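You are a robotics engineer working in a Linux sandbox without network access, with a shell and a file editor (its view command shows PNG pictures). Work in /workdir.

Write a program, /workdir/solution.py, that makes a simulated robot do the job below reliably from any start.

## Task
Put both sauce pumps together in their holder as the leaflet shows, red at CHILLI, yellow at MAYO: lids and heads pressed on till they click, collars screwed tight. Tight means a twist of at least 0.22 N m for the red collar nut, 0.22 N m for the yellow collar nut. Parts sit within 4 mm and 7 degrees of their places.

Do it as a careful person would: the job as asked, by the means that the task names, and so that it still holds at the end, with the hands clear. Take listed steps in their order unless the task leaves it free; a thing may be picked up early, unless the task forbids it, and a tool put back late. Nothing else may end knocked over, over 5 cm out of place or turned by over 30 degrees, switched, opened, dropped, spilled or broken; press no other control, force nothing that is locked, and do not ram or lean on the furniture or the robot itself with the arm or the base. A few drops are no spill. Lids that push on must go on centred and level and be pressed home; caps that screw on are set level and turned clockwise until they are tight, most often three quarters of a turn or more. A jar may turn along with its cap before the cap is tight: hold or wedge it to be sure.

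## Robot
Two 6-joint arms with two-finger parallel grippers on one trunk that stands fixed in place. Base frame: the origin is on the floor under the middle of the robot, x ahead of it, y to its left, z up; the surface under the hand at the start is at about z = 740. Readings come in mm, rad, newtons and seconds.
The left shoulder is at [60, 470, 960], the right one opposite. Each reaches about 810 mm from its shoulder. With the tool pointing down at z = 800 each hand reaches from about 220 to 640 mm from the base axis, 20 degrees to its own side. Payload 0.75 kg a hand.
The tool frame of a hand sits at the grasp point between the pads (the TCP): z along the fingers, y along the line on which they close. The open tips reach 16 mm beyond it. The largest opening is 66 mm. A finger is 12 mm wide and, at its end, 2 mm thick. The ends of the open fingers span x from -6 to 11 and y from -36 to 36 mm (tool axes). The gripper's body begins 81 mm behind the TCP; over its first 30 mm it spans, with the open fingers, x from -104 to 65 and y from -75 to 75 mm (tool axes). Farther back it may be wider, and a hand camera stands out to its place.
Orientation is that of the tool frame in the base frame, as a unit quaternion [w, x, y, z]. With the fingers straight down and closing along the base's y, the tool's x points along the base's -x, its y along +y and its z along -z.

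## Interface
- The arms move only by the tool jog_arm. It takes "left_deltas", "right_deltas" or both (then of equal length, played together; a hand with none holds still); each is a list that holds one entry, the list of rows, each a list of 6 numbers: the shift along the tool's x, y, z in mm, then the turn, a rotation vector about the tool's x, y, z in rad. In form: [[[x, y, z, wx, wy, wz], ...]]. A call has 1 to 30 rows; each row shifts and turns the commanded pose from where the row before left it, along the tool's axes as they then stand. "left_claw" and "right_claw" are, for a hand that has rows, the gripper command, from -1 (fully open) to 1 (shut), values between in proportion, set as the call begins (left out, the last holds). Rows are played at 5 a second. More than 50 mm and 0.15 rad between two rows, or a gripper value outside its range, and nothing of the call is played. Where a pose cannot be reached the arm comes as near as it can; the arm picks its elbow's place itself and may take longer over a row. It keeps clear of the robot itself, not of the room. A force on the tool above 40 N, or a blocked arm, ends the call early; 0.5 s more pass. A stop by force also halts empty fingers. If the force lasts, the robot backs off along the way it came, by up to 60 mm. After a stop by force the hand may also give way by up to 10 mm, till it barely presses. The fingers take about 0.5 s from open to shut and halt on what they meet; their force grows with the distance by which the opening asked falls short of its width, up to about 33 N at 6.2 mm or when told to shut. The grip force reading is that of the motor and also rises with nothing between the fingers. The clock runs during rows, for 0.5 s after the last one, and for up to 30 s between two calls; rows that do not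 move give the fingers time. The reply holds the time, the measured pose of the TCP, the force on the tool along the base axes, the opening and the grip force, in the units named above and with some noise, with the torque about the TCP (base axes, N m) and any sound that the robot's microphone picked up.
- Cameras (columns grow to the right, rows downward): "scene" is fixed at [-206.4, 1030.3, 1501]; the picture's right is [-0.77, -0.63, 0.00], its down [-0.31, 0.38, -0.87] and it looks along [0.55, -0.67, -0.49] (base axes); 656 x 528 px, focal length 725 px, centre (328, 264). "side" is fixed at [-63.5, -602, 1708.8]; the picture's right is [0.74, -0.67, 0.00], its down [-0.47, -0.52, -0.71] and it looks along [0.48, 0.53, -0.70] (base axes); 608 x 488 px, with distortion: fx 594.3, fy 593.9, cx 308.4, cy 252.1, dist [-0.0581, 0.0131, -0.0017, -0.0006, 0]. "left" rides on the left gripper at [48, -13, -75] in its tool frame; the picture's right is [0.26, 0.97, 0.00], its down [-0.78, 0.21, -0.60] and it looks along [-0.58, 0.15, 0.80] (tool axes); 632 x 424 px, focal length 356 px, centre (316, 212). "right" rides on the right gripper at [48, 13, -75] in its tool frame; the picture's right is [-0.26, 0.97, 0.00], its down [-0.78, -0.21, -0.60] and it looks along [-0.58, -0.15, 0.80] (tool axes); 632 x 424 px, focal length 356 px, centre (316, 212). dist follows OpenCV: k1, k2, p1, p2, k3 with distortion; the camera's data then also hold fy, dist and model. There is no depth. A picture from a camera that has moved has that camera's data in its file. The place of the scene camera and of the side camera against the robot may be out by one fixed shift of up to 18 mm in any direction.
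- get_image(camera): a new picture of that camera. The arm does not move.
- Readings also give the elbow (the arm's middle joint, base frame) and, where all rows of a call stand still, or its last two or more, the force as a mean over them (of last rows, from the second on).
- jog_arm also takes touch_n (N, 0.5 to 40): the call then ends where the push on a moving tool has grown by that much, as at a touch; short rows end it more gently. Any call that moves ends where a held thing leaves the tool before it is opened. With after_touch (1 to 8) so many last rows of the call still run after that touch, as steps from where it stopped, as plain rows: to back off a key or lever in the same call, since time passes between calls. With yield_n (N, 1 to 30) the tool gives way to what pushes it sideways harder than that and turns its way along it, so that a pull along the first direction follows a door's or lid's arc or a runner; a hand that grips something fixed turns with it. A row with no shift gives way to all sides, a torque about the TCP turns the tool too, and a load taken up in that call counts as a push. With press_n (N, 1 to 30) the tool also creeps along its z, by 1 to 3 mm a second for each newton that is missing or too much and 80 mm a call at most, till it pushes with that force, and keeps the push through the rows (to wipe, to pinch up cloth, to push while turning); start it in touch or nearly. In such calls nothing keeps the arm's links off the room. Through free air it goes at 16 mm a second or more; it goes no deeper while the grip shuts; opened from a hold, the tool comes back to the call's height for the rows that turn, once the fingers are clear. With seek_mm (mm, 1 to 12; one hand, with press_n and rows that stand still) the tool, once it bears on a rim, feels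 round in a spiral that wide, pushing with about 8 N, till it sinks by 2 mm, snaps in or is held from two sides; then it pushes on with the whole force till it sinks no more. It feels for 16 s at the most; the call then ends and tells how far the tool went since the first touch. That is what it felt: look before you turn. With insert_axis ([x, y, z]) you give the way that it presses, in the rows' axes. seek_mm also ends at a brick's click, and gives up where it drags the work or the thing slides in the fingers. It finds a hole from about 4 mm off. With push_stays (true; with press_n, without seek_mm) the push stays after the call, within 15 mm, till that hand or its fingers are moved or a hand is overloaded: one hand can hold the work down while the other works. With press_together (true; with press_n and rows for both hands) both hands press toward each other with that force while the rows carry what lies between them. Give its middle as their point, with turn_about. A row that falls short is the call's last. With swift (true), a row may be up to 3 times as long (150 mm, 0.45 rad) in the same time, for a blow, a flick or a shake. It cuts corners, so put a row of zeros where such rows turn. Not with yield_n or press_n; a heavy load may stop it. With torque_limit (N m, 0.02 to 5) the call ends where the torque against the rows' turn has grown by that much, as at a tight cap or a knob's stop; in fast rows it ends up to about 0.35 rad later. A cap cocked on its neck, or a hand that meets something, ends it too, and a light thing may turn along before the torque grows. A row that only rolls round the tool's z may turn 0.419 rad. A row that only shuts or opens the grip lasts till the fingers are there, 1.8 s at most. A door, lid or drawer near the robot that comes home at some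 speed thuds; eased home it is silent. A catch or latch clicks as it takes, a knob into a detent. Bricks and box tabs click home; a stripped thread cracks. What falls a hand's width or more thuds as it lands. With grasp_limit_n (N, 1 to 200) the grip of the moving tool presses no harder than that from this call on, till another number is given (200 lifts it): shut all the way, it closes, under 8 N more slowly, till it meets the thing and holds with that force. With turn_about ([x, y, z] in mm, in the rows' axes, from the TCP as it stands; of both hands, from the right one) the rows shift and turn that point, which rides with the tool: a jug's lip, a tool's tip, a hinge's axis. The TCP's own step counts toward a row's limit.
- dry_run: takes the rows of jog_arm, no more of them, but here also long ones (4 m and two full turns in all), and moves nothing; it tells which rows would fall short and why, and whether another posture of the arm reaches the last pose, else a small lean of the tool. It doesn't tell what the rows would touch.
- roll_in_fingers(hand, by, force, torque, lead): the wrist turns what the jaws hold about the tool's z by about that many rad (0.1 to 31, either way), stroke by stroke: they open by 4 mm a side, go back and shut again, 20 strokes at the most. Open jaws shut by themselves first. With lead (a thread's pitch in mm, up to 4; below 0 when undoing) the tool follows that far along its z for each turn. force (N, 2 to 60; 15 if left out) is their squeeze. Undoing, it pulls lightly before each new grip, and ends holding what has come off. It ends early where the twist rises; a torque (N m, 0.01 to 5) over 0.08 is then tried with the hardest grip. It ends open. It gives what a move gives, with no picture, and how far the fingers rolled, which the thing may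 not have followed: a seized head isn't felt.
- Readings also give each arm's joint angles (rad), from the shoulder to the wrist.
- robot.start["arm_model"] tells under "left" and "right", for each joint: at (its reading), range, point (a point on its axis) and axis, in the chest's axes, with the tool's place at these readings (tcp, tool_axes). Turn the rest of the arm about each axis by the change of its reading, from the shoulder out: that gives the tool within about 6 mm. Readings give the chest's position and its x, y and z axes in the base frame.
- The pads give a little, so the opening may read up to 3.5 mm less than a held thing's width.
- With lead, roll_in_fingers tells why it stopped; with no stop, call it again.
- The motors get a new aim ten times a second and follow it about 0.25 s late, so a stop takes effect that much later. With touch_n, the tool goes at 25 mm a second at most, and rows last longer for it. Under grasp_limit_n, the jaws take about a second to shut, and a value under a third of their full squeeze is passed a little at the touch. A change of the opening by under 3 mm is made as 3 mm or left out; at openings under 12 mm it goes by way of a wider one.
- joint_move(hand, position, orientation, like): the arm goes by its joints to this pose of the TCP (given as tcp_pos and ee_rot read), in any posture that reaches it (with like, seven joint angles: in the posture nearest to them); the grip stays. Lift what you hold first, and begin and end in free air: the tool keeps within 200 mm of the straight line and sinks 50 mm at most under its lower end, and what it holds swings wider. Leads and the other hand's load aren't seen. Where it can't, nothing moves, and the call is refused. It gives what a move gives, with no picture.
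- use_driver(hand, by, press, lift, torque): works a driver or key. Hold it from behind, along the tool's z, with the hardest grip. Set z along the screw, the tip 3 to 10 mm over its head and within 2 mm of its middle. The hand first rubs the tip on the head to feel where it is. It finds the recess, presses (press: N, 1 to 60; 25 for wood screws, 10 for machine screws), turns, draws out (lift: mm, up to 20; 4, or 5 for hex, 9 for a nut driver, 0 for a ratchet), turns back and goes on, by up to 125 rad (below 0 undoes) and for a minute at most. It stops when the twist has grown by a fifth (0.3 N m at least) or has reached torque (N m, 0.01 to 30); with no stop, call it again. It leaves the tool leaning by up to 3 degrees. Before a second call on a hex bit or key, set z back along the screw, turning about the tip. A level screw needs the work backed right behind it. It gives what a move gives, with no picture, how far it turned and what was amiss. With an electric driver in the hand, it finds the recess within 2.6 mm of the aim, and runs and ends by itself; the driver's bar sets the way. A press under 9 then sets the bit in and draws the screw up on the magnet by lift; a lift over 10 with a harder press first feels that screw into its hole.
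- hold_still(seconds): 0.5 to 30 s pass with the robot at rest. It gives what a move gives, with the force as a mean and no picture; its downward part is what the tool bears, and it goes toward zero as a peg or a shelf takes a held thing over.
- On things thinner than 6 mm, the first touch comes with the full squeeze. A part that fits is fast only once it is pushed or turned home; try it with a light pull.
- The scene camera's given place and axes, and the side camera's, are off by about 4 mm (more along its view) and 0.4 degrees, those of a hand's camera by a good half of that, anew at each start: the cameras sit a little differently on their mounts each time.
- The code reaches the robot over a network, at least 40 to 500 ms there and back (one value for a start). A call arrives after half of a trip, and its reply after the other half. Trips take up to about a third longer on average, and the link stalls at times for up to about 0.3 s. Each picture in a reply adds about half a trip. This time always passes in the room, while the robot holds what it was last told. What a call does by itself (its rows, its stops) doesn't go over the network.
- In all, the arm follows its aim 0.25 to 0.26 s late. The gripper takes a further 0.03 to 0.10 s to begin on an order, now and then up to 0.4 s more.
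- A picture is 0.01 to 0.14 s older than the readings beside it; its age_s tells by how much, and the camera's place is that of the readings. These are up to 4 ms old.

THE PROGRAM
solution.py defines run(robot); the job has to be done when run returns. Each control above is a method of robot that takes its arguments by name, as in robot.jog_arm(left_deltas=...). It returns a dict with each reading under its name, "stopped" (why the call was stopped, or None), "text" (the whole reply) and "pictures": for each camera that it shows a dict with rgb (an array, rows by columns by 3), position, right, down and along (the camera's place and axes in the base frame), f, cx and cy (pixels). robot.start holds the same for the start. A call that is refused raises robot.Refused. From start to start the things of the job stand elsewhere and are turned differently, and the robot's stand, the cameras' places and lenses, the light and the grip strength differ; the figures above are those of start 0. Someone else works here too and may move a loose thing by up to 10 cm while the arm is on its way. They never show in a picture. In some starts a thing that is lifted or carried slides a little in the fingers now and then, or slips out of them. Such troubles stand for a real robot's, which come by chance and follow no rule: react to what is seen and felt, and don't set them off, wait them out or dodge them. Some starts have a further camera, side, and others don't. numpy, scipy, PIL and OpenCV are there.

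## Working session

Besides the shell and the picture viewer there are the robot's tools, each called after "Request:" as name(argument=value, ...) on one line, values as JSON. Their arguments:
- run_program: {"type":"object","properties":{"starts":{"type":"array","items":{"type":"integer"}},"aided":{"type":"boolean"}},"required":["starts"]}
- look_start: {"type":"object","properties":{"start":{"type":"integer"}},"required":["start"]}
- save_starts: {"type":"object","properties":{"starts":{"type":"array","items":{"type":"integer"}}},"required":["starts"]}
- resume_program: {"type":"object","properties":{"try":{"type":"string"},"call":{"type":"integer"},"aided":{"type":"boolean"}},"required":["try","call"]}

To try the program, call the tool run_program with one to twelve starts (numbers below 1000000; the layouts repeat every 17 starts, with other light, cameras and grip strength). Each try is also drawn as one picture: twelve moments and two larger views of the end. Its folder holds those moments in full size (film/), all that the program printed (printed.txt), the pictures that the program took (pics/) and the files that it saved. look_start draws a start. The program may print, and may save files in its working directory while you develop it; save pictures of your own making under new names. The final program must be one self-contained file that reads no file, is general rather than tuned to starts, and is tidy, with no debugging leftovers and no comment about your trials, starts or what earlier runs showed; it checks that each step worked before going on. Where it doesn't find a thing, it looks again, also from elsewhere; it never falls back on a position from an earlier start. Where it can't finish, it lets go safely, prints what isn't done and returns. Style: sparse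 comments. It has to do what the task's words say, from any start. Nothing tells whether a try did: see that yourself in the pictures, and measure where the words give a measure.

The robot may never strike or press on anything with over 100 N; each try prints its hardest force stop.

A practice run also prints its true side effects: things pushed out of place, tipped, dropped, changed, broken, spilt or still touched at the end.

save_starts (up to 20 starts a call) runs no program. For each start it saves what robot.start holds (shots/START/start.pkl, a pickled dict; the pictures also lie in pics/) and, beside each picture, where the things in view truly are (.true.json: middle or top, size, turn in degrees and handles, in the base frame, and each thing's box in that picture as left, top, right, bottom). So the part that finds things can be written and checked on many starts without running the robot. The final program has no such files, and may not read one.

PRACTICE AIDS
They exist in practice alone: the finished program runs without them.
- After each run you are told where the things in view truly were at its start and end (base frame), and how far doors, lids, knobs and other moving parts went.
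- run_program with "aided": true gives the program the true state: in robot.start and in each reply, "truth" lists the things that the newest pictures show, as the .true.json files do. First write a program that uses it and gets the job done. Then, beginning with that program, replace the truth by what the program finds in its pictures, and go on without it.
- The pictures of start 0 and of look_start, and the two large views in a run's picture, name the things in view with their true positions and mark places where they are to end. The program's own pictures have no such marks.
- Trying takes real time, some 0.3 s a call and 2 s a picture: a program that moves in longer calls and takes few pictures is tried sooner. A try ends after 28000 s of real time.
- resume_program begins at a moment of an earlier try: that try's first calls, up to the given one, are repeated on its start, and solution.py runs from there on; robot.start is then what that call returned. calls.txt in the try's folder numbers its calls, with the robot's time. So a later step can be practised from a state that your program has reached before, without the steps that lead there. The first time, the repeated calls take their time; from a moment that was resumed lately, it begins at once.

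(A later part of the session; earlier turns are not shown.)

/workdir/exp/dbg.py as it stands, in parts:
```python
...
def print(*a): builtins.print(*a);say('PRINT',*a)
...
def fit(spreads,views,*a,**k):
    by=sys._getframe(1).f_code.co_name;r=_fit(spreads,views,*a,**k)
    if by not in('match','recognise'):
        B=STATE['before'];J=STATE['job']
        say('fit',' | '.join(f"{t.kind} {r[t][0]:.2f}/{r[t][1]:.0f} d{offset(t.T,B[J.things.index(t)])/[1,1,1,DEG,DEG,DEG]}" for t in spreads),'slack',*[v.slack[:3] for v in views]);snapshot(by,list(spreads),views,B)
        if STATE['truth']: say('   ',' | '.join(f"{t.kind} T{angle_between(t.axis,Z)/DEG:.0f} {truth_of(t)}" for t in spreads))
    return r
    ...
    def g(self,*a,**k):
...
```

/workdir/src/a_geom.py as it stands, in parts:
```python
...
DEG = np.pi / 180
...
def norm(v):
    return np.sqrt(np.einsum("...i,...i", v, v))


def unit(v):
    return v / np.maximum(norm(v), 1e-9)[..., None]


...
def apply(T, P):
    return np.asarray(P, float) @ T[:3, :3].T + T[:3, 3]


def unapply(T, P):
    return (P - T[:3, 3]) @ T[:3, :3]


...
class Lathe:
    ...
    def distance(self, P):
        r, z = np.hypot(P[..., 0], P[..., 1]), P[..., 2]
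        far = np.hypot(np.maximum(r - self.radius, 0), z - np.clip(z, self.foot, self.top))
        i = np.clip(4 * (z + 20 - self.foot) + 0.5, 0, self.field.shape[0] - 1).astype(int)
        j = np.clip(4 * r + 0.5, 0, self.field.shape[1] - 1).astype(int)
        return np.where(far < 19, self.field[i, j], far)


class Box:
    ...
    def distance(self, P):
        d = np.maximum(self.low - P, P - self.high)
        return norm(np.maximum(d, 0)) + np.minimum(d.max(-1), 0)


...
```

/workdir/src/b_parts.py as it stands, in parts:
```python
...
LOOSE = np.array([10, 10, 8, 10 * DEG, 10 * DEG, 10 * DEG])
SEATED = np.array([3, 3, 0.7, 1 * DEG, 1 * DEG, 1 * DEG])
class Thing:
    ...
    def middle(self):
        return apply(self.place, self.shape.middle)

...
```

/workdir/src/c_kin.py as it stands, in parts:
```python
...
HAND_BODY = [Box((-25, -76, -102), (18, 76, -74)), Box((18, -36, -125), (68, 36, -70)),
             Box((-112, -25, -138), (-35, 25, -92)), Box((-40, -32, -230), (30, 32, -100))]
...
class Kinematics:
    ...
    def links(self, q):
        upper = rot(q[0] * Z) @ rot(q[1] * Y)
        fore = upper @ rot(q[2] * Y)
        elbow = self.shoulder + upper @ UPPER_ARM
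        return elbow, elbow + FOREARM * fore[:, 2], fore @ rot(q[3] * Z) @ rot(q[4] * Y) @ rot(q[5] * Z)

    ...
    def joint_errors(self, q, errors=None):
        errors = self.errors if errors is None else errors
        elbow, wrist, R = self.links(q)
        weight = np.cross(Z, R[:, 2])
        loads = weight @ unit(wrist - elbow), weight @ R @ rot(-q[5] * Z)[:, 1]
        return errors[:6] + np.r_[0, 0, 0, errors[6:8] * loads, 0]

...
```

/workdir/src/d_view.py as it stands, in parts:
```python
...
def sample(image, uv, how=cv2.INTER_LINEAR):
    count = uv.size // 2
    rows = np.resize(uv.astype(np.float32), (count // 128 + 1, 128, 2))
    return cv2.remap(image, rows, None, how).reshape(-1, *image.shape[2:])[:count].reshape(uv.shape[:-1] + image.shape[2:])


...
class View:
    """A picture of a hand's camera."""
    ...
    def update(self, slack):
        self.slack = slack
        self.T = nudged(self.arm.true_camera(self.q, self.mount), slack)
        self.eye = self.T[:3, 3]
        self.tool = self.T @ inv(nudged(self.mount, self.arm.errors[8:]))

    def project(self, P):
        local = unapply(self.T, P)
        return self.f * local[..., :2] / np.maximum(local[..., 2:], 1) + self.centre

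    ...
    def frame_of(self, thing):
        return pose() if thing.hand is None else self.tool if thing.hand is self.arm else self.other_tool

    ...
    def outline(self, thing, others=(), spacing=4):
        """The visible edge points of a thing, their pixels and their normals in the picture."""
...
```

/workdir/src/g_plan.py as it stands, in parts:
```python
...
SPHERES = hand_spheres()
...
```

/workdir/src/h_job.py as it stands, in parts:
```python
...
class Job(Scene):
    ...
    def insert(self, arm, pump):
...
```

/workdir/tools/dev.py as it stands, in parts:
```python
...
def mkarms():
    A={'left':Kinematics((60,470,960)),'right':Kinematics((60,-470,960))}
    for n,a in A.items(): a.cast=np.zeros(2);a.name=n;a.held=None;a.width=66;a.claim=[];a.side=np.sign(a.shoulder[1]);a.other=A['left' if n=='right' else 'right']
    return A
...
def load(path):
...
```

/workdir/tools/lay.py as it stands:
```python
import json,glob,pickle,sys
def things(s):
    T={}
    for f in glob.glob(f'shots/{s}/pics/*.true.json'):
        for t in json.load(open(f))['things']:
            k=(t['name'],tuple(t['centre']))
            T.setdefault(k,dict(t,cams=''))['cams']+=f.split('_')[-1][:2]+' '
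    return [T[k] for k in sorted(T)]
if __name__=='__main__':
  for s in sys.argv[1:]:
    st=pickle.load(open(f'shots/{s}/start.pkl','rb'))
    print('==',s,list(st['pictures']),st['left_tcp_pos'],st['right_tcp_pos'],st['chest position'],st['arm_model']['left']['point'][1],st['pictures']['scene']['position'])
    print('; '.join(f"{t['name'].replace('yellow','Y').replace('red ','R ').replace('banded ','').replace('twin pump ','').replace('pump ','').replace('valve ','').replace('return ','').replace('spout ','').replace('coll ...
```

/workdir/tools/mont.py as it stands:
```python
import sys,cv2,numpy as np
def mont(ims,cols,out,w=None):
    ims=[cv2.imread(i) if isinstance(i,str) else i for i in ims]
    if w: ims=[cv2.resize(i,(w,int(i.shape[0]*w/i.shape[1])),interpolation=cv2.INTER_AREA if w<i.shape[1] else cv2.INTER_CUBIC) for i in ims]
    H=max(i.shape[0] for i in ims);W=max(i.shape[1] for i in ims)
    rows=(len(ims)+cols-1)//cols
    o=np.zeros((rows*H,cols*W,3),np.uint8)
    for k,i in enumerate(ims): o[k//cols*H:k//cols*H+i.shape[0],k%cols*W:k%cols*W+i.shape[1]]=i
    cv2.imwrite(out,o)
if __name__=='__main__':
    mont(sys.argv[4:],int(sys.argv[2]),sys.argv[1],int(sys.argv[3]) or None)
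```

```bash
cd /workdir && cut -c1-500 runs/030_start2/log.txt | head; cat > /tmp/t.py <<'E'
import sys; sys.path.insert(0,'tools')
from dev import *
A=mkarms();L=A['left'];(L.errors,A['right'].errors),_=pickle.load(open('runs/cal2.pkl','rb'))
out=pickle.load(open('runs/030_start2/dry.pkl','rb'));ok=[];bad=[]
print(collections.Counter(tuple(sorted(set(re.findall(r'row \d+: ([^;]*);',t)))) for P,t in out))
for P,t in out:
    m=re.search(r'rows? (\d+)',t) if 'short' in t and 'by' in t else None
    k=int(m[1])-1 if m else len(P);ok+=list(P[:k]);bad+=list(P[k:k+1])
ok,bad=np.array(ok),np.array(bad);pickle.dump((ok,bad),open('/tmp/okbad.pkl','wb'))
im=np.full((700,1400,3),255,np.uint8)
for T,c in [(T,(0,160,0)) for T in ok]+[(T,(0,0,255)) for T in bad]:
    w=apply(T,-200*Z);cv2.circle(im,(int(w[1]*1+300),int(500-w[0])),2,c,-1)
    if abs(w[1])<200: cv2.circle(im,(int(w[0]+950),int(1350-w[2])),2,c,-1)
ims=[]
for p,q in pickle.load(open('runs/030_start2/S.pkl','rb')):
    v=View.__new__(View);v.__dict__.update(p);v.arm=A['right'];v.update(np.zeros(6));L.q=q
    f=sorted(glob.glob('runs/030_start2/pics/*_right.png'))[len(ims)+1];o=(255*(cv2.imread(f)/255)**.5).astype(np.uint8)
    for b in HAND_BODY:
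        for a,c in b.sides: cv2.line(o,*[tuple(int(x) for x in u) for u in v.project(apply(L.tool,[a,c]))],(0,255,0),1)
    e,w,_=L.links(q+L.joint_errors(q))
    for s in (0,60,120,180):
        P=w+s*unit(e-w);cv2.circle(o,tuple(int(x) for x in v.project(P)),int(45*v.f/unapply(v.T,P)[2]),(0,0,255),1)
    ims.append(o)
mont(ims,3,'view/a.png');cv2.imwrite('view/b.png',im[100:600])
E
python3 /tmp/t.py
```

```text
   4  {'stopped': None, 'text': 'every row is in reach', 'every row is in reach': '', 'truth': [{'name': 'twin pump holder', 'centre': [481.0, 97.0, 767.0], 'size': [236.0, 120.0, 55.0], 'yaw': -30.0, 'tilt': 0, 'foot_top_z': [740.0, 795.0]}, {'name': 'red banded jar', 'centre': [711.0, 421.0, 803.0], 'size': [84.0, 84.0, 110.0], 'yaw': -90.0, 'tilt': 0, 'foot_top_z': [748.0, 858.0]}, {'name': 'pump barrel', 'centre': [642.0, 514.0, 761.0], 'size': [39.0, 39.0, 129.0], 'yaw': 45.0, 'tilt': 92, '
   4  {'stopped': None, 'text': 'every row is in reach', 'every row is in reach': '', 'truth': [{'name': 'twin pump holder', 'centre': [481.0, 97.0, 767.0], 'size': [236.0, 120.0, 55.0], 'yaw': -30.0, 'tilt': 0, 'foot_top_z': [740.0, 795.0]}, {'name': 'red banded jar', 'centre': [711.0, 421.0, 803.0], 'size': [84.0, 84.0, 110.0], 'yaw': -90.0, 'tilt': 0, 'foot_top_z': [748.0, 858.0]}, {'name': 'pump barrel', 'centre': [642.0, 514.0, 761.0], 'size': [39.0, 39.0, 129.0], 'yaw': 45.0, 'tilt': 92, '
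   4  {'stopped': None, 'text': 'every row is in reach', 'every row is in reach': '', 'truth': [{'name': 'twin pump holder', 'centre': [481.0, 97.0, 767.0], 'size': [236.0, 120.0, 55.0], 'yaw': -30.0, 'tilt': 0, 'foot_top_z': [740.0, 795.0]}, {'name': 'red banded jar', 'centre': [711.0, 421.0, 803.0], 'size': [84.0, 84.0, 110.0], 'yaw': -90.0, 'tilt': 0, 'foot_top_z': [748.0, 858.0]}, {'name': 'pump barrel', 'centre': [642.0, 514.0, 761.0], 'size': [39.0, 39.0, 129.0], 'yaw': 45.0, 'tilt': 92, '
  31  END t=259 cpu=6 mem=109
Counter({(): 251, ("the arm would meet the robot's body",): 99})
```

View /workdir/view/a.png

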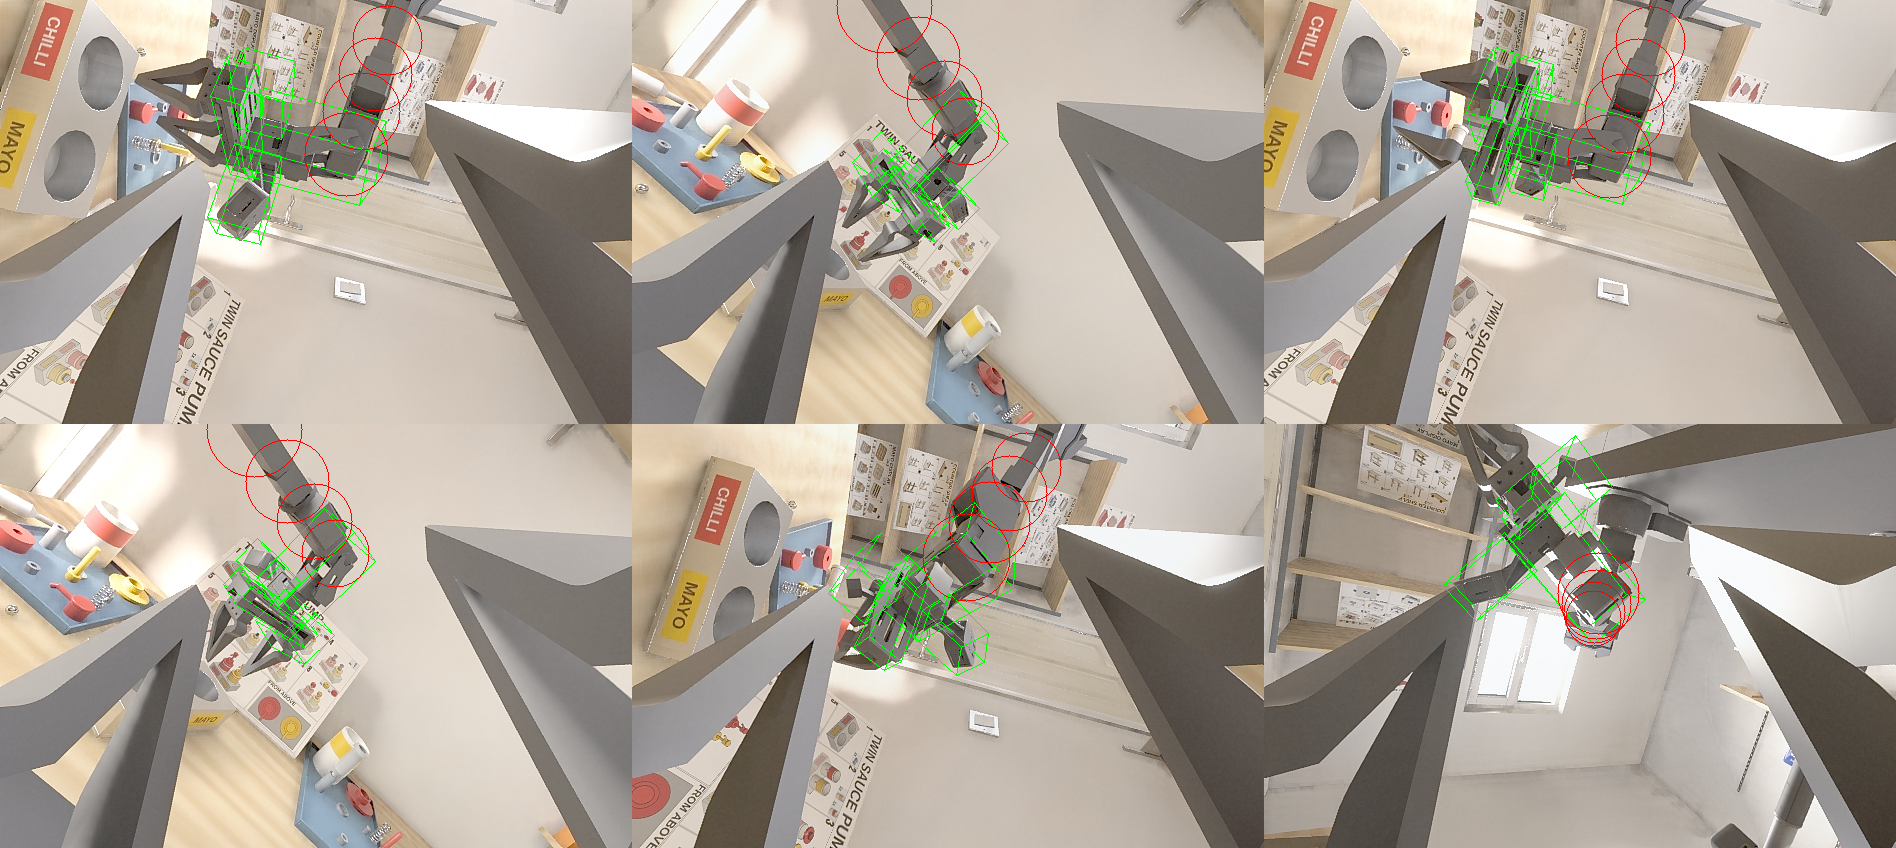

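View /workdir/view/b.png

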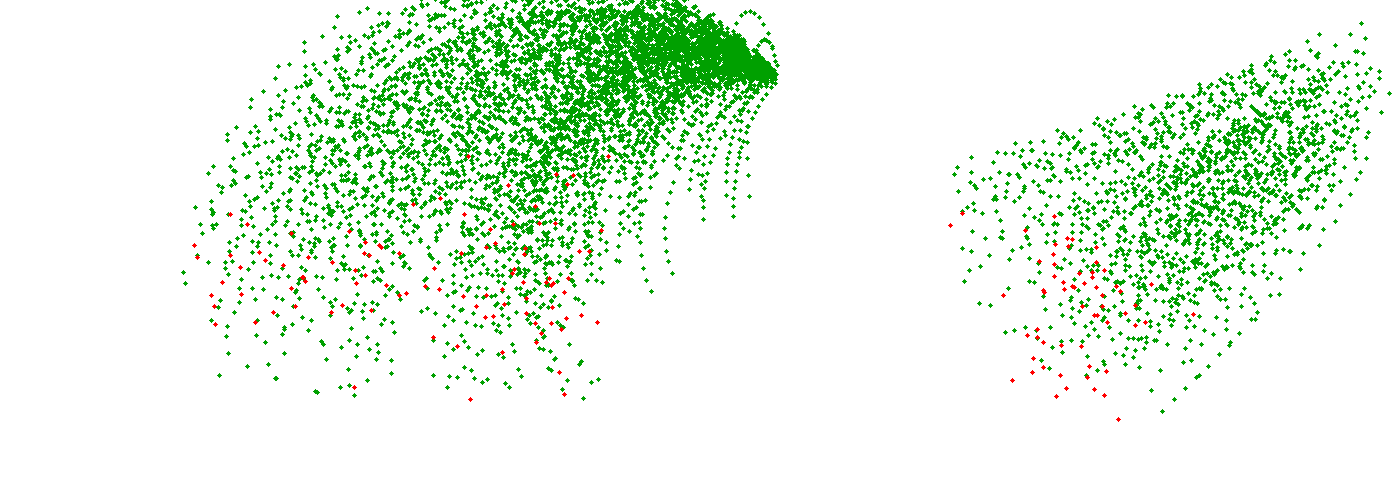

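```bash
cd /workdir && cat > /tmp/t.py <<'E'
import sys; sys.path.insert(0,'tools')
from dev import *
ok,bad=pickle.load(open('/tmp/okbad.pkl','rb'));ok=ok[ok[:,0,3]-200*ok[:,0,2]<300]
def gap(Ts,sh):
    P=(SPHERES[:,:3]+33*SPHERES[:,4:]*Y)@np.swapaxes(Ts[:,:3,:3],1,2)+Ts[:,None,:3,3];return (sh.distance(P)-SPHERES[:,3]).min(1)
res=[]
for a in range(110,200,10):
  for b in range(790,880,10):
    sh=Box((-500,-700,0),(a,700,b));g=gap(bad,sh);t=np.quantile(g,.97);res.append(((gap(ok,sh)<t).sum(),a,b,round(t,1),round(g.max(),1),round(g.min(),1)))
print(sorted(res)[:6],len(ok))
E
python3 /tmp/t.py; cat > tools/rims.py <<'E'
import sys; sys.path.insert(0,'tools')
from dev import *
# rims.py kind files... : unwrap views of a lathe part to (r,z) pictures with the model profile
kind=sys.argv[1];ims=[]
for f in sys.argv[2:]:
    V,K,ts,D=load(f)
    fit({t:(LOOSE/3 if t.hand else SEATED) for t in ts},V,K,slack=(1.2,.2*DEG))
    for t in ts:
      if t.kind==kind:
        for v in V:
            T=v.frame_of(t)@t.T;e=unapply(T,v.eye)
            if norm(e[:2])<1.3*abs(e[2]-t.shape.middle[2]): continue
            side=unit(np.cross(Z,e));R=t.shape.solids[0][0].radius+6;H=t.shape.high[2];s=560/max(H+24,1.4*R)
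            x,z=np.meshgrid(np.arange(-R,R,1/s),np.arange(H+12,-12,-1/s))
            o=sample(v.rgb,v.project(apply(T,x[...,None]*side+z[...,None]*Z)),cv2.INTER_CUBIC)[...,::-1];o=(255*(o/255)**.7).astype(np.uint8).copy()
            P=unapply(T,v.outline(t,K,5)[0]);n=unit(e*[1,1,0]);Q=e+(P-e)*((e@n)/((e-P)@n))[:,None]
            for q in Q: cv2.circle(o,(int((q@side+R)*s*16),int((H+12-q[2])*s*16)),16,(0,255,0),-1,cv2.LINE_AA,4)
            ims.append(o)
ims=ims[:int(1900/ims[0].shape[1])];cv2.imwrite('view/a.png',np.hstack(ims));print('px/mm',s)
E
python3 tools/rims.py jar runs/028_start11/dbg/0095_inspect_jar.pkl runs/027_start11/dbg/0125_inspect_jar.pkl
```

```text
[(np.int64(22), 160, 820, np.float64(17.3), np.float64(22.7), np.float64(-27.8)), (np.int64(23), 170, 830, np.float64(5.4), np.float64(12.7), np.float64(-39.6)), (np.int64(28), 180, 840, np.float64(-5.2), np.float64(2.7), np.float64(-49.6)), (np.int64(30), 160, 810, np.float64(27.0), np.float64(32.7), np.float64(-17.9)), (np.int64(31), 150, 820, np.float64(22.8), np.float64(24.5), np.float64(-24.1)), (np.int64(31), 160, 830, np.float64(10.6), np.float64(14.4), np.float64(-34.1))] 2464[ WARN:0@0.547] global loadsave.cpp:275 findDecoder imread_('runs/028_start11/pics/085_left.png'): can't open/read file: check file path/integrity
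Traceback (most recent call last):
  File "/workdir/tools/rims.py", line 6, in <module>
    V,K,ts,D=load(f)
             ~~~~^^^
  File "/workdir/tools/dev.py", line 68, in load
    v.rgb=cv2.imread(f"{d}pics/{p['n']:03d}_{p['h']}.png")[...,::-1].copy();V.append(v)
          ~~~~~~~~~~~~~~~~~~~~~~~~~~~~~~~~~~~~~~~~~~~~~~~~^^^^^^^^^^
TypeError: 'NoneType' object is not subscriptable
```

View /workdir/view/a.png

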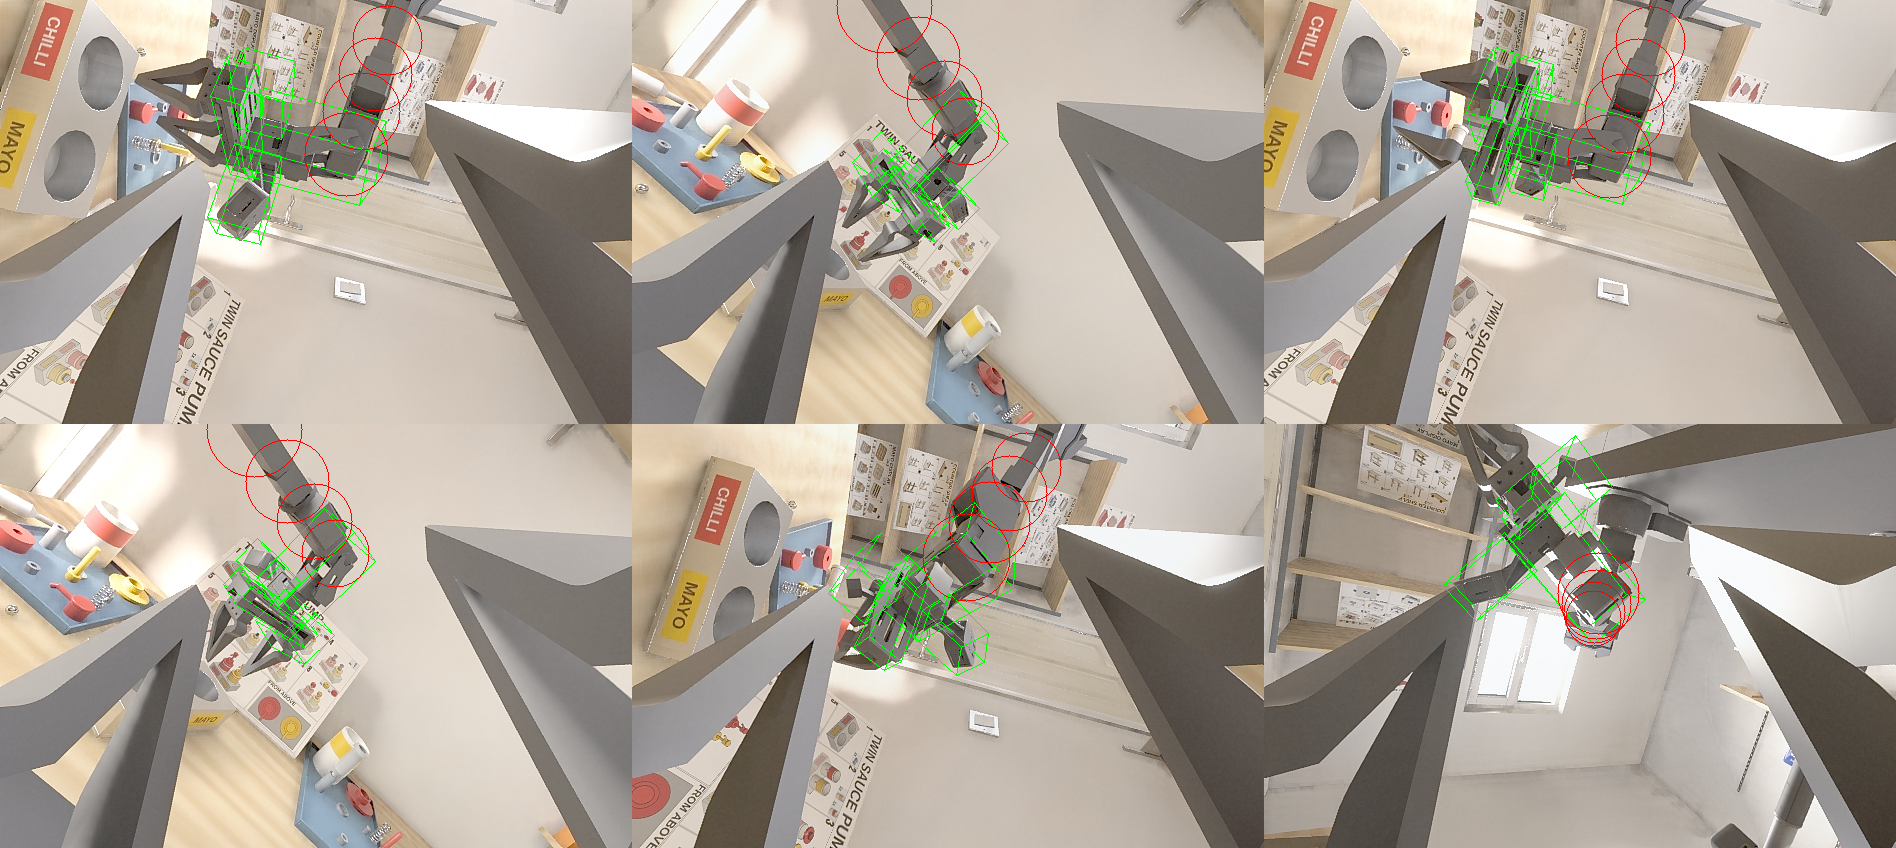

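```bash
cd /workdir && ls && wc -l src/*.py exp/dbg.py tools/*.py
```

```text
__pycache__
exp
pics
runs
shots
solution.py
src
start0
tools
view
   279 src/a_geom.py
    97 src/b_parts.py
    80 src/c_kin.py
   261 src/d_view.py
   160 src/e_arm.py
   183 src/f_find.py
   227 src/g_plan.py
   353 src/h_job.py
    97 exp/dbg.py
    41 tools/ba.py
    23 tools/ba2.py
    15 tools/cal.py
    11 tools/cal2.py
    31 tools/col.py
    12 tools/crops.py
    12 tools/dbgm.py
    11 tools/det.py
    18 tools/det1.py
    69 tools/dev.py
    10 tools/gauge.py
    32 tools/kin0.py
    13 tools/lay.py
    11 tools/mont.py
    36 tools/plan.py
     7 tools/plansum.py
    34 tools/prof.py
    19 tools/rims.py
    43 tools/sfm.py
     2 tools/sub.py
    31 tools/survey_opt.py
  2218 total
```

```bash
cd /workdir && cat src/a_geom.py src/b_parts.py
```

```text
"""Assembles the twin sauce pump with two arms, guided by the hand cameras. Units: mm, rad, N."""
import os

os.environ.setdefault("OPENBLAS_NUM_THREADS", "1")

import collections
import contextlib
import functools
import itertools
import re

import cv2
import numpy as np
from scipy import ndimage
from scipy.sparse.csgraph import dijkstra
from scipy.spatial.transform import Rotation

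cv2.setNumThreads(1)

DEG = np.pi / 180
X, Y, Z = np.eye(3)
TABLE = 740.0


# ---------------------------------------------------------------- geometry

def norm(v):
    return np.sqrt(np.einsum("...i,...i", v, v))


def unit(v):
    return v / np.maximum(norm(v), 1e-9)[..., None]


def rot(v):
    return cv2.Rodrigues(np.asarray(v, float))[0]


def yaws(degrees):
    return np.array([rot(angle * DEG * Z) for angle in degrees])


def rotvec(R):
    return Rotation.from_matrix(R).as_rotvec()


def heading(angle):
    return np.stack([np.cos(angle), np.sin(angle), np.zeros_like(angle, float)], -1)


def bearing(v):
    return np.arctan2(v[1], v[0])


def wrap(angle):
    return (angle + np.pi) % (2 * np.pi) - np.pi


def angle_between(a, b):
    return np.arccos(np.clip(unit(a) @ unit(b), -1, 1))


def swing(a, b):
    """The smallest rotation that takes direction a to direction b."""
    return rot(unit(np.cross(a, b + 1e-7 * X)) * angle_between(a, b))


def pose(p=(0, 0, 0), R=None):
    T = np.eye(4)
    T[:3, 3] = p
    if R is not None:
        T[:3, :3] = R
    return T


def inv(T):
    return pose(-T[:3, :3].T @ T[:3, 3], T[:3, :3].T)


def apply(T, P):
    return np.asarray(P, float) @ T[:3, :3].T + T[:3, 3]


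def unapply(T, P):
    return (P - T[:3, 3]) @ T[:3, :3]


def shifted(T, v):
    T = T.copy()
    T[..., :3, 3] += v
    return T


def turned(T, R, about):
    return pose(about + R @ (T[:3, 3] - about), R @ T[:3, :3])


def nudged(T, d):
    return pose(T[:3, 3] + d[:3], rot(d[3:]) @ T[:3, :3])


def offset(T, origin):
    return np.r_[T[:3, 3] - origin[:3, 3], rotvec(T[:3, :3] @ origin[:3, :3].T)]


def separation(a, b):
    step = offset(a, b)
    return max(norm(step[:3]), 280 * norm(step[3:]))


def grid(*axes):
    return np.stack(np.meshgrid(*axes, indexing="ij"), -1).reshape(-1, len(axes)).astype(float)


def line_points(a, b, step):
    n = max(1, int(norm(b - a) / step))
    return a + np.outer((np.arange(n) + 0.5) / n, b - a), np.tile(unit(b - a), (n, 1))


def circle_points(r, z, step):
    angle = np.linspace(0, 2 * np.pi, max(12, int(2 * np.pi * r / step)), endpoint=False)
    return r * heading(angle) + z * Z, heading(angle + np.pi / 2)


def joined(pairs):
    return tuple(np.concatenate(column) for column in zip(*pairs))


class Lathe:
    """A solid of revolution about z; the (r, z) profile runs anticlockwise."""

    def __init__(self, profile, rims=None):
        self.profile = np.array(profile, float)
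        self.a, self.b = self.profile, np.roll(self.profile, -1, 0)
        if rims is None:
            out = self.b - self.a
            into = np.roll(out, 1, 0)
            convex = into[:, 0] * out[:, 1] - into[:, 1] * out[:, 0] >= 0
            rims = self.a[convex & (self.a[:, 0] > 0)]
        self.rims = rims
        self.radius, self.top = self.profile.max(0)
        self.foot = self.profile[:, 1].min()
        solid = np.zeros((int(4 * (self.top - self.foot + 40)), int(4 * (self.radius + 20))), np.uint8)
        cv2.fillPoly(solid, [np.rint(4 * (self.profile + [0, 20 - self.foot])).astype(np.int32)], 1)
        self.field = (cv2.distanceTransform(1 - solid, cv2.DIST_L2, 5) - cv2.distanceTransform(solid, cv2.DIST_L2, 5)) / 4
        self.hull = np.concatenate([circle_points(r, z, 12)[0] for r, z in rims])
        walls = np.concatenate([line_points(a, b, 12)[0] for a, b in zip(self.a, self.b) if b[1] > a[1]])
        self.skin = np.concatenate([self.hull] + [circle_points(r, z, 20)[0] for r, z in walls])

    def edges(self, eye, step):
        found = [circle_points(r, z, step) for r, z in self.rims]
        for (r0, z0), (r1, z1) in zip(self.a, self.b):
            if z1 - z0 > 2:
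                c = (r0 + (r1 - r0) * (eye[2] - z0) / (z1 - z0)) / max(norm(eye[:2]), 1e-6)
                for side in (-1, 1) if abs(c) < 1 else ():
                    out = heading(bearing(eye) + side * np.arccos(c))
                    found.append(line_points(r0 * out + z0 * Z, r1 * out + z1 * Z, step))
        return joined(found)

    def hit(self, eye, rays):
        (r0, z0), (r1, z1) = self.a.T, self.b.T
        flat = z0 == z1
        slope = (r1 - r0) / np.where(flat, 1, z1 - z0)
        dz = rays[:, 2:] + 1e-12
        rr, er, ee = (rays[:, :2] ** 2).sum(1, keepdims=True), rays[:, :2] @ eye[:2, None], eye[:2] @ eye[:2]
        t = (z0 - eye[2]) / dz
        r = np.sqrt(np.maximum(rr * t * t + 2 * er * t + ee, 0))
        first = np.where(flat & ((r - r0) * (r - r1) <= 0) & (t > 0), t, np.inf)
        k = r0 + slope * (eye[2] - z0)
        a, b, c = rr - (slope * dz) ** 2 + 1e-12, er - k * slope * dz, ee - k * k
        disc = b * b - a * c
        for side in (-1, 1):
            t = (-b + side * np.sqrt(np.abs(disc))) / a
            z = eye[2] + t * dz
            first = np.minimum(first, np.where(~flat & (disc > 0) & ((z - z0) * (z - z1) <= 0) & (t > 0), t, np.inf))
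        return first.min(1)

    def distance(self, P):
        r, z = np.hypot(P[..., 0], P[..., 1]), P[..., 2]
        far = np.hypot(np.maximum(r - self.radius, 0), z - np.clip(z, self.foot, self.top))
        i = np.clip(4 * (z + 20 - self.foot) + 0.5, 0, self.field.shape[0] - 1).astype(int)
        j = np.clip(4 * r + 0.5, 0, self.field.shape[1] - 1).astype(int)
        return np.where(far < 19, self.field[i, j], far)


class Box:
    def __init__(self, low, high):
        self.low, self.high = np.array(low, float), np.array(high, float)
        self.corners = grid(*zip(low, high))
        self.sides = [(a, b) for a, b in itertools.combinations(self.corners, 2) if (a != b).sum() == 1]
        self.hull = np.r_[self.corners, self.edges(None, 40)[0]]

    def edges(self, eye, step):
        return joined([line_points(a, b, step) for a, b in self.sides])

    def hit(self, eye, rays):
        a, b = (self.low - eye) / (rays + 1e-12), (self.high - eye) / (rays + 1e-12)
        enter, leave = np.minimum(a, b).max(1), np.maximum(a, b).min(1)
        return np.where((enter < leave) & (enter > 0), enter, np.inf)

    def distance(self, P):
        d = np.maximum(self.low - P, P - self.high)
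        return norm(np.maximum(d, 0)) + np.minimum(d.max(-1), 0)


class Sphere:
    """A mirror ball; the horizon that it reflects is one of its edges."""

    def __init__(self, radius):
        self.radius = radius
        self.hull = self.skin = radius * unit(grid(*[(-1, 0, 1)] * 3))

    def edges(self, eye, step):
        z = self.radius ** 2 / norm(eye)
        R = swing(Z, unit(eye))
        level, along = circle_points(1, 0, step / self.radius)
        horizon = unit(level + unit(eye))
        return joined([[v @ R.T for v in circle_points(np.sqrt(self.radius ** 2 - z * z), z, step)],
                       [self.radius * horizon, unit(unit(level + 0.01 * along + unit(eye)) - horizon)]])

    def hit(self, eye, rays):
        b = rays @ eye
        disc = b * b - eye @ eye + self.radius ** 2
        return np.where((disc > 0) & (b < 0), -b - np.sqrt(np.abs(disc)), np.inf)

    def distance(self, P):
        return norm(P) - self.radius


class Shape:
    """A union of solids, each at its own pose."""

    def __init__(self, *solids):
        self.solids = [s if isinstance(s, tuple) else (s, pose()) for s in solids]
        self.hull = np.concatenate([apply(T, s.hull) for s, T in self.solids])
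        self.low, self.high = self.hull.min(0), self.hull.max(0)
        self.middle, self.reach = (self.low + self.high) / 2, norm(self.high - self.low) / 2

    def edges(self, eye, step):
        found = []
        for solid, T in self.solids:
            P, D = solid.edges(unapply(T, eye), step)
            found.append((apply(T, P), D @ T[:3, :3].T))
        P, D = joined(found)
        seen = self.hit(eye, unit(P - eye)) > norm(P - eye) - 1.0
        return P[seen], D[seen]

    def hit(self, eye, rays):
        return np.min([s.hit(unapply(T, eye), rays @ T[:3, :3]) for s, T in self.solids], 0)

    def distance(self, P):
        return np.min([s.distance(unapply(T, P)) for s, T in self.solids], 0)


class Bored(Shape):
    """The first solid with the others cut out of its top."""

    def hit(self, eye, rays):
        t = self.solids[0][0].hit(eye, rays)
        P = eye + np.minimum(t, 1e4)[:, None] * rays
        for well, T in self.solids[1:]:
            local = unapply(T, P)
            r, down = local[:, :2], np.minimum(rays[:, 2], -1e-9)
            a, b = (rays[:, :2] ** 2).sum(1) + 1e-12, (r * rays[:, :2]).sum(1)
            wall = (-b + np.sqrt(np.abs(b * b - a * ((r * r).sum(1) - well.radius ** 2)))) / a
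            inside = (norm(r) < well.radius) & (local[:, 2] > well.top - 0.01)
            t = np.where(inside, t + np.minimum(wall, (well.foot - well.top) / down), t)
        return t

    def distance(self, P):
        d = self.solids[0][0].distance(P)
        for well, T in self.solids[1:]:
            local = unapply(T, P)
            d = np.maximum(d, np.minimum(well.radius - norm(local[..., :2]), local[..., 2] - well.foot))
        return d


def tube(inner, outer, foot, top):
    return Lathe([(inner, foot), (outer, foot), (outer, top), (inner, top)])


# ---------------------------------------------------------------- the things of the job

TRAY_FLOOR, TRAY_RIM = 8.0, 16.0
WELLS, WELL_FLOOR, HOLDER_TOP = {"red": -58.0, "yellow": 58.0}, 8.0, 55.0
WELL = Lathe([(0, WELL_FLOOR), (43.5, WELL_FLOOR), (43.5, HOLDER_TOP), (0, HOLDER_TOP)], [(43.5, HOLDER_TOP)])
SHAPES = {
    "holder": Bored(Box((-118, -60, 0), (118, 60, HOLDER_TOP)), *[(WELL, pose(x * X)) for x in WELLS.values()]),
    "tray": Shape(
        Box((-155, -115, 0), (155, 115, TRAY_FLOOR)),
        Box((-156, -116, 0), (-153, 116, TRAY_RIM)), Box((153, -116, 0), (156, 116, TRAY_RIM)),
        Box((-156, -116, 0), (156, -113, TRAY_RIM)), Box((-156, 113, 0), (156, 116, TRAY_RIM)),
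        (tube(6.5, 11, 8, 48), pose(70 * Y)), tube(11.5, 16, 8, 13),
        (tube(0, 6.5, 8, 20), pose(-70 * Y)), (tube(4.5, 9, 8, 18), pose((-100, 8, 0)))),
    "leaflet": Shape(Box((0, -210, 0), (222, 210, 4)), (Box((0, -210, 0), (3, 210, 297)), pose(4 * Z, rot(30 * DEG * Y)))),
    "jar": Shape(Lathe([(0, 0), (42, 0), (42, 110), (38.5, 110), (38.5, 4), (0, 4)],
                       [(42, 0), (42, 54), (42, 99), (42, 110), (38.5, 110)])),
    "lid": Shape(Lathe([(16, 0), (37.5, 0), (37.5, 8), (44, 8), (44, 12), (20, 12), (20, 28), (16, 28)])),
    "barrel": Shape(Lathe([(0, 0), (6, 0), (6, 50), (15, 60), (15, 121), (19.5, 121), (19.5, 129), (12, 129), (12, 62), (0, 62)],
                          [(6, 0), (19.5, 121), (19.5, 129), (12, 129)])),
    "ball": Shape((Sphere(7), pose(7 * Z))),
    "spring": Shape(tube(0, 10.5, 0, 48)),
    "plunger": Shape(Lathe([(0, 0), (11, 0), (11, 12), (6, 12), (6, 75), (5, 76), (0, 76)], [(11, 0), (11, 12), (5.3, 75.8)])),
    "nut": Shape(Lathe([(21, 0), (26, 0), (26, 23), (7, 23), (7, 18), (21, 18)])),
    "head": Shape(Lathe([(6, 0), (16, 0), (16, 22), (18, 22), (18, 26), (17, 27), (0, 27), (0, 14), (6, 14)],
                        [(6, 0), (16, 0), (18, 22), (17.4, 26.7)]),
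                  (tube(0, 4.5, 16, 47), pose((0, 0, 17), rot(90 * DEG * X))),
                  (tube(0, 4.5, 0, 10), pose((0, -47, 17), rot(135 * DEG * X)))),
}
SOCKET = np.array([0, 70, TRAY_FLOOR])
STANDING = np.array([10, 10, 0.3, 0.3 * DEG, 0.3 * DEG, 10 * DEG])
LOOSE = np.array([10, 10, 8, 10 * DEG, 10 * DEG, 10 * DEG])
SEATED = np.array([3, 3, 0.7, 1 * DEG, 1 * DEG, 1 * DEG])


class Thing:
    """T is its pose in the base frame, or in the tool frame while a hand holds it."""

    def __init__(self, kind, colour, T):
        self.kind, self.colour, self.T = kind, colour, T
        self.shape = SHAPES[kind]
        self.hand, self.grip, self.sure = None, None, kind != "ball"

    def __str__(self):
        return f"{self.colour} {self.kind}" if self.colour in ("red", "yellow") else self.kind

    @property
    def place(self):
        return self.T if self.hand is None else self.hand.tool @ self.T

    @property
    def middle(self):
        return apply(self.place, self.shape.middle)

    @property
    def axis(self):
        return self.place[:3, 2]

    def at(self, height):
        return apply(self.place, height * Z)

    def freedoms(self, spread, about=None):
        """Pose changes by the spread along each axis and round each axis through a point, the middle if none is given."""
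        lever = self.T[:3, 3] - (apply(self.T, self.shape.middle) if about is None else about)
        changes = np.diag(spread).astype(float)
        changes[3:, :3] = np.cross(changes[3:, 3:], lever)
        return changes[np.abs(spread) > [0.5] * 3 + [DEG] * 3]


# The parts in the leaflet's order, with the height of each one's foot above the floor of its well.
SEATS = {"jar": 0, "lid": 103, "barrel": 10, "ball": 74, "spring": 76, "plunger": 124, "nut": 121.5, "head": 187.5}
UNFASTENED = {"nut": 9, "head": 5}
DROPPED_IN = ("barrel", "ball", "spring")
# The narrow places on a part's way down: whose top it has to pass, with which height of its own, and how far off it may be.
ENTRIES = {"jar": [("holder", 0, 0.8)], "lid": [("jar", 0, 0.6)], "barrel": [("lid", 0, 4), ("lid", 55, 1)],
           "ball": [("barrel", 0, 1)], "spring": [("barrel", 0, 0.6)], "plunger": [("barrel", 0, 0.6)],
           "nut": [("plunger", 0, 4), ("plunger", 17.5, 0.6), ("barrel", 0, 0.6)], "head": [("plunger", 0, 0.6)]}
HOVER = 20


class Pump:
    def __init__(self, colour, holder):
        self.colour, self.holder, self.parts = colour, holder, {}

    def in_sight(self):
        return [t for t in (self.holder, *self.parts.values()) if t.kind not in ("ball", "spring")][-4:]

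    def mouth(self, kind):
        if kind == "holder":
            return apply(self.holder.T, [WELLS[self.colour], 0, HOLDER_TOP])
        return self.parts[kind].at(SHAPES[kind].high[2])

    def seat(self, kind):
        """Where a part belongs; a head there points its spout to the side of the labels."""
        guide = ENTRIES[kind][-1][0]
        return pose(np.r_[self.mouth(guide)[:2], TABLE + WELL_FLOOR + SEATS[kind]], rot(bearing(self.holder.T[:3, 0]) * Z))
```

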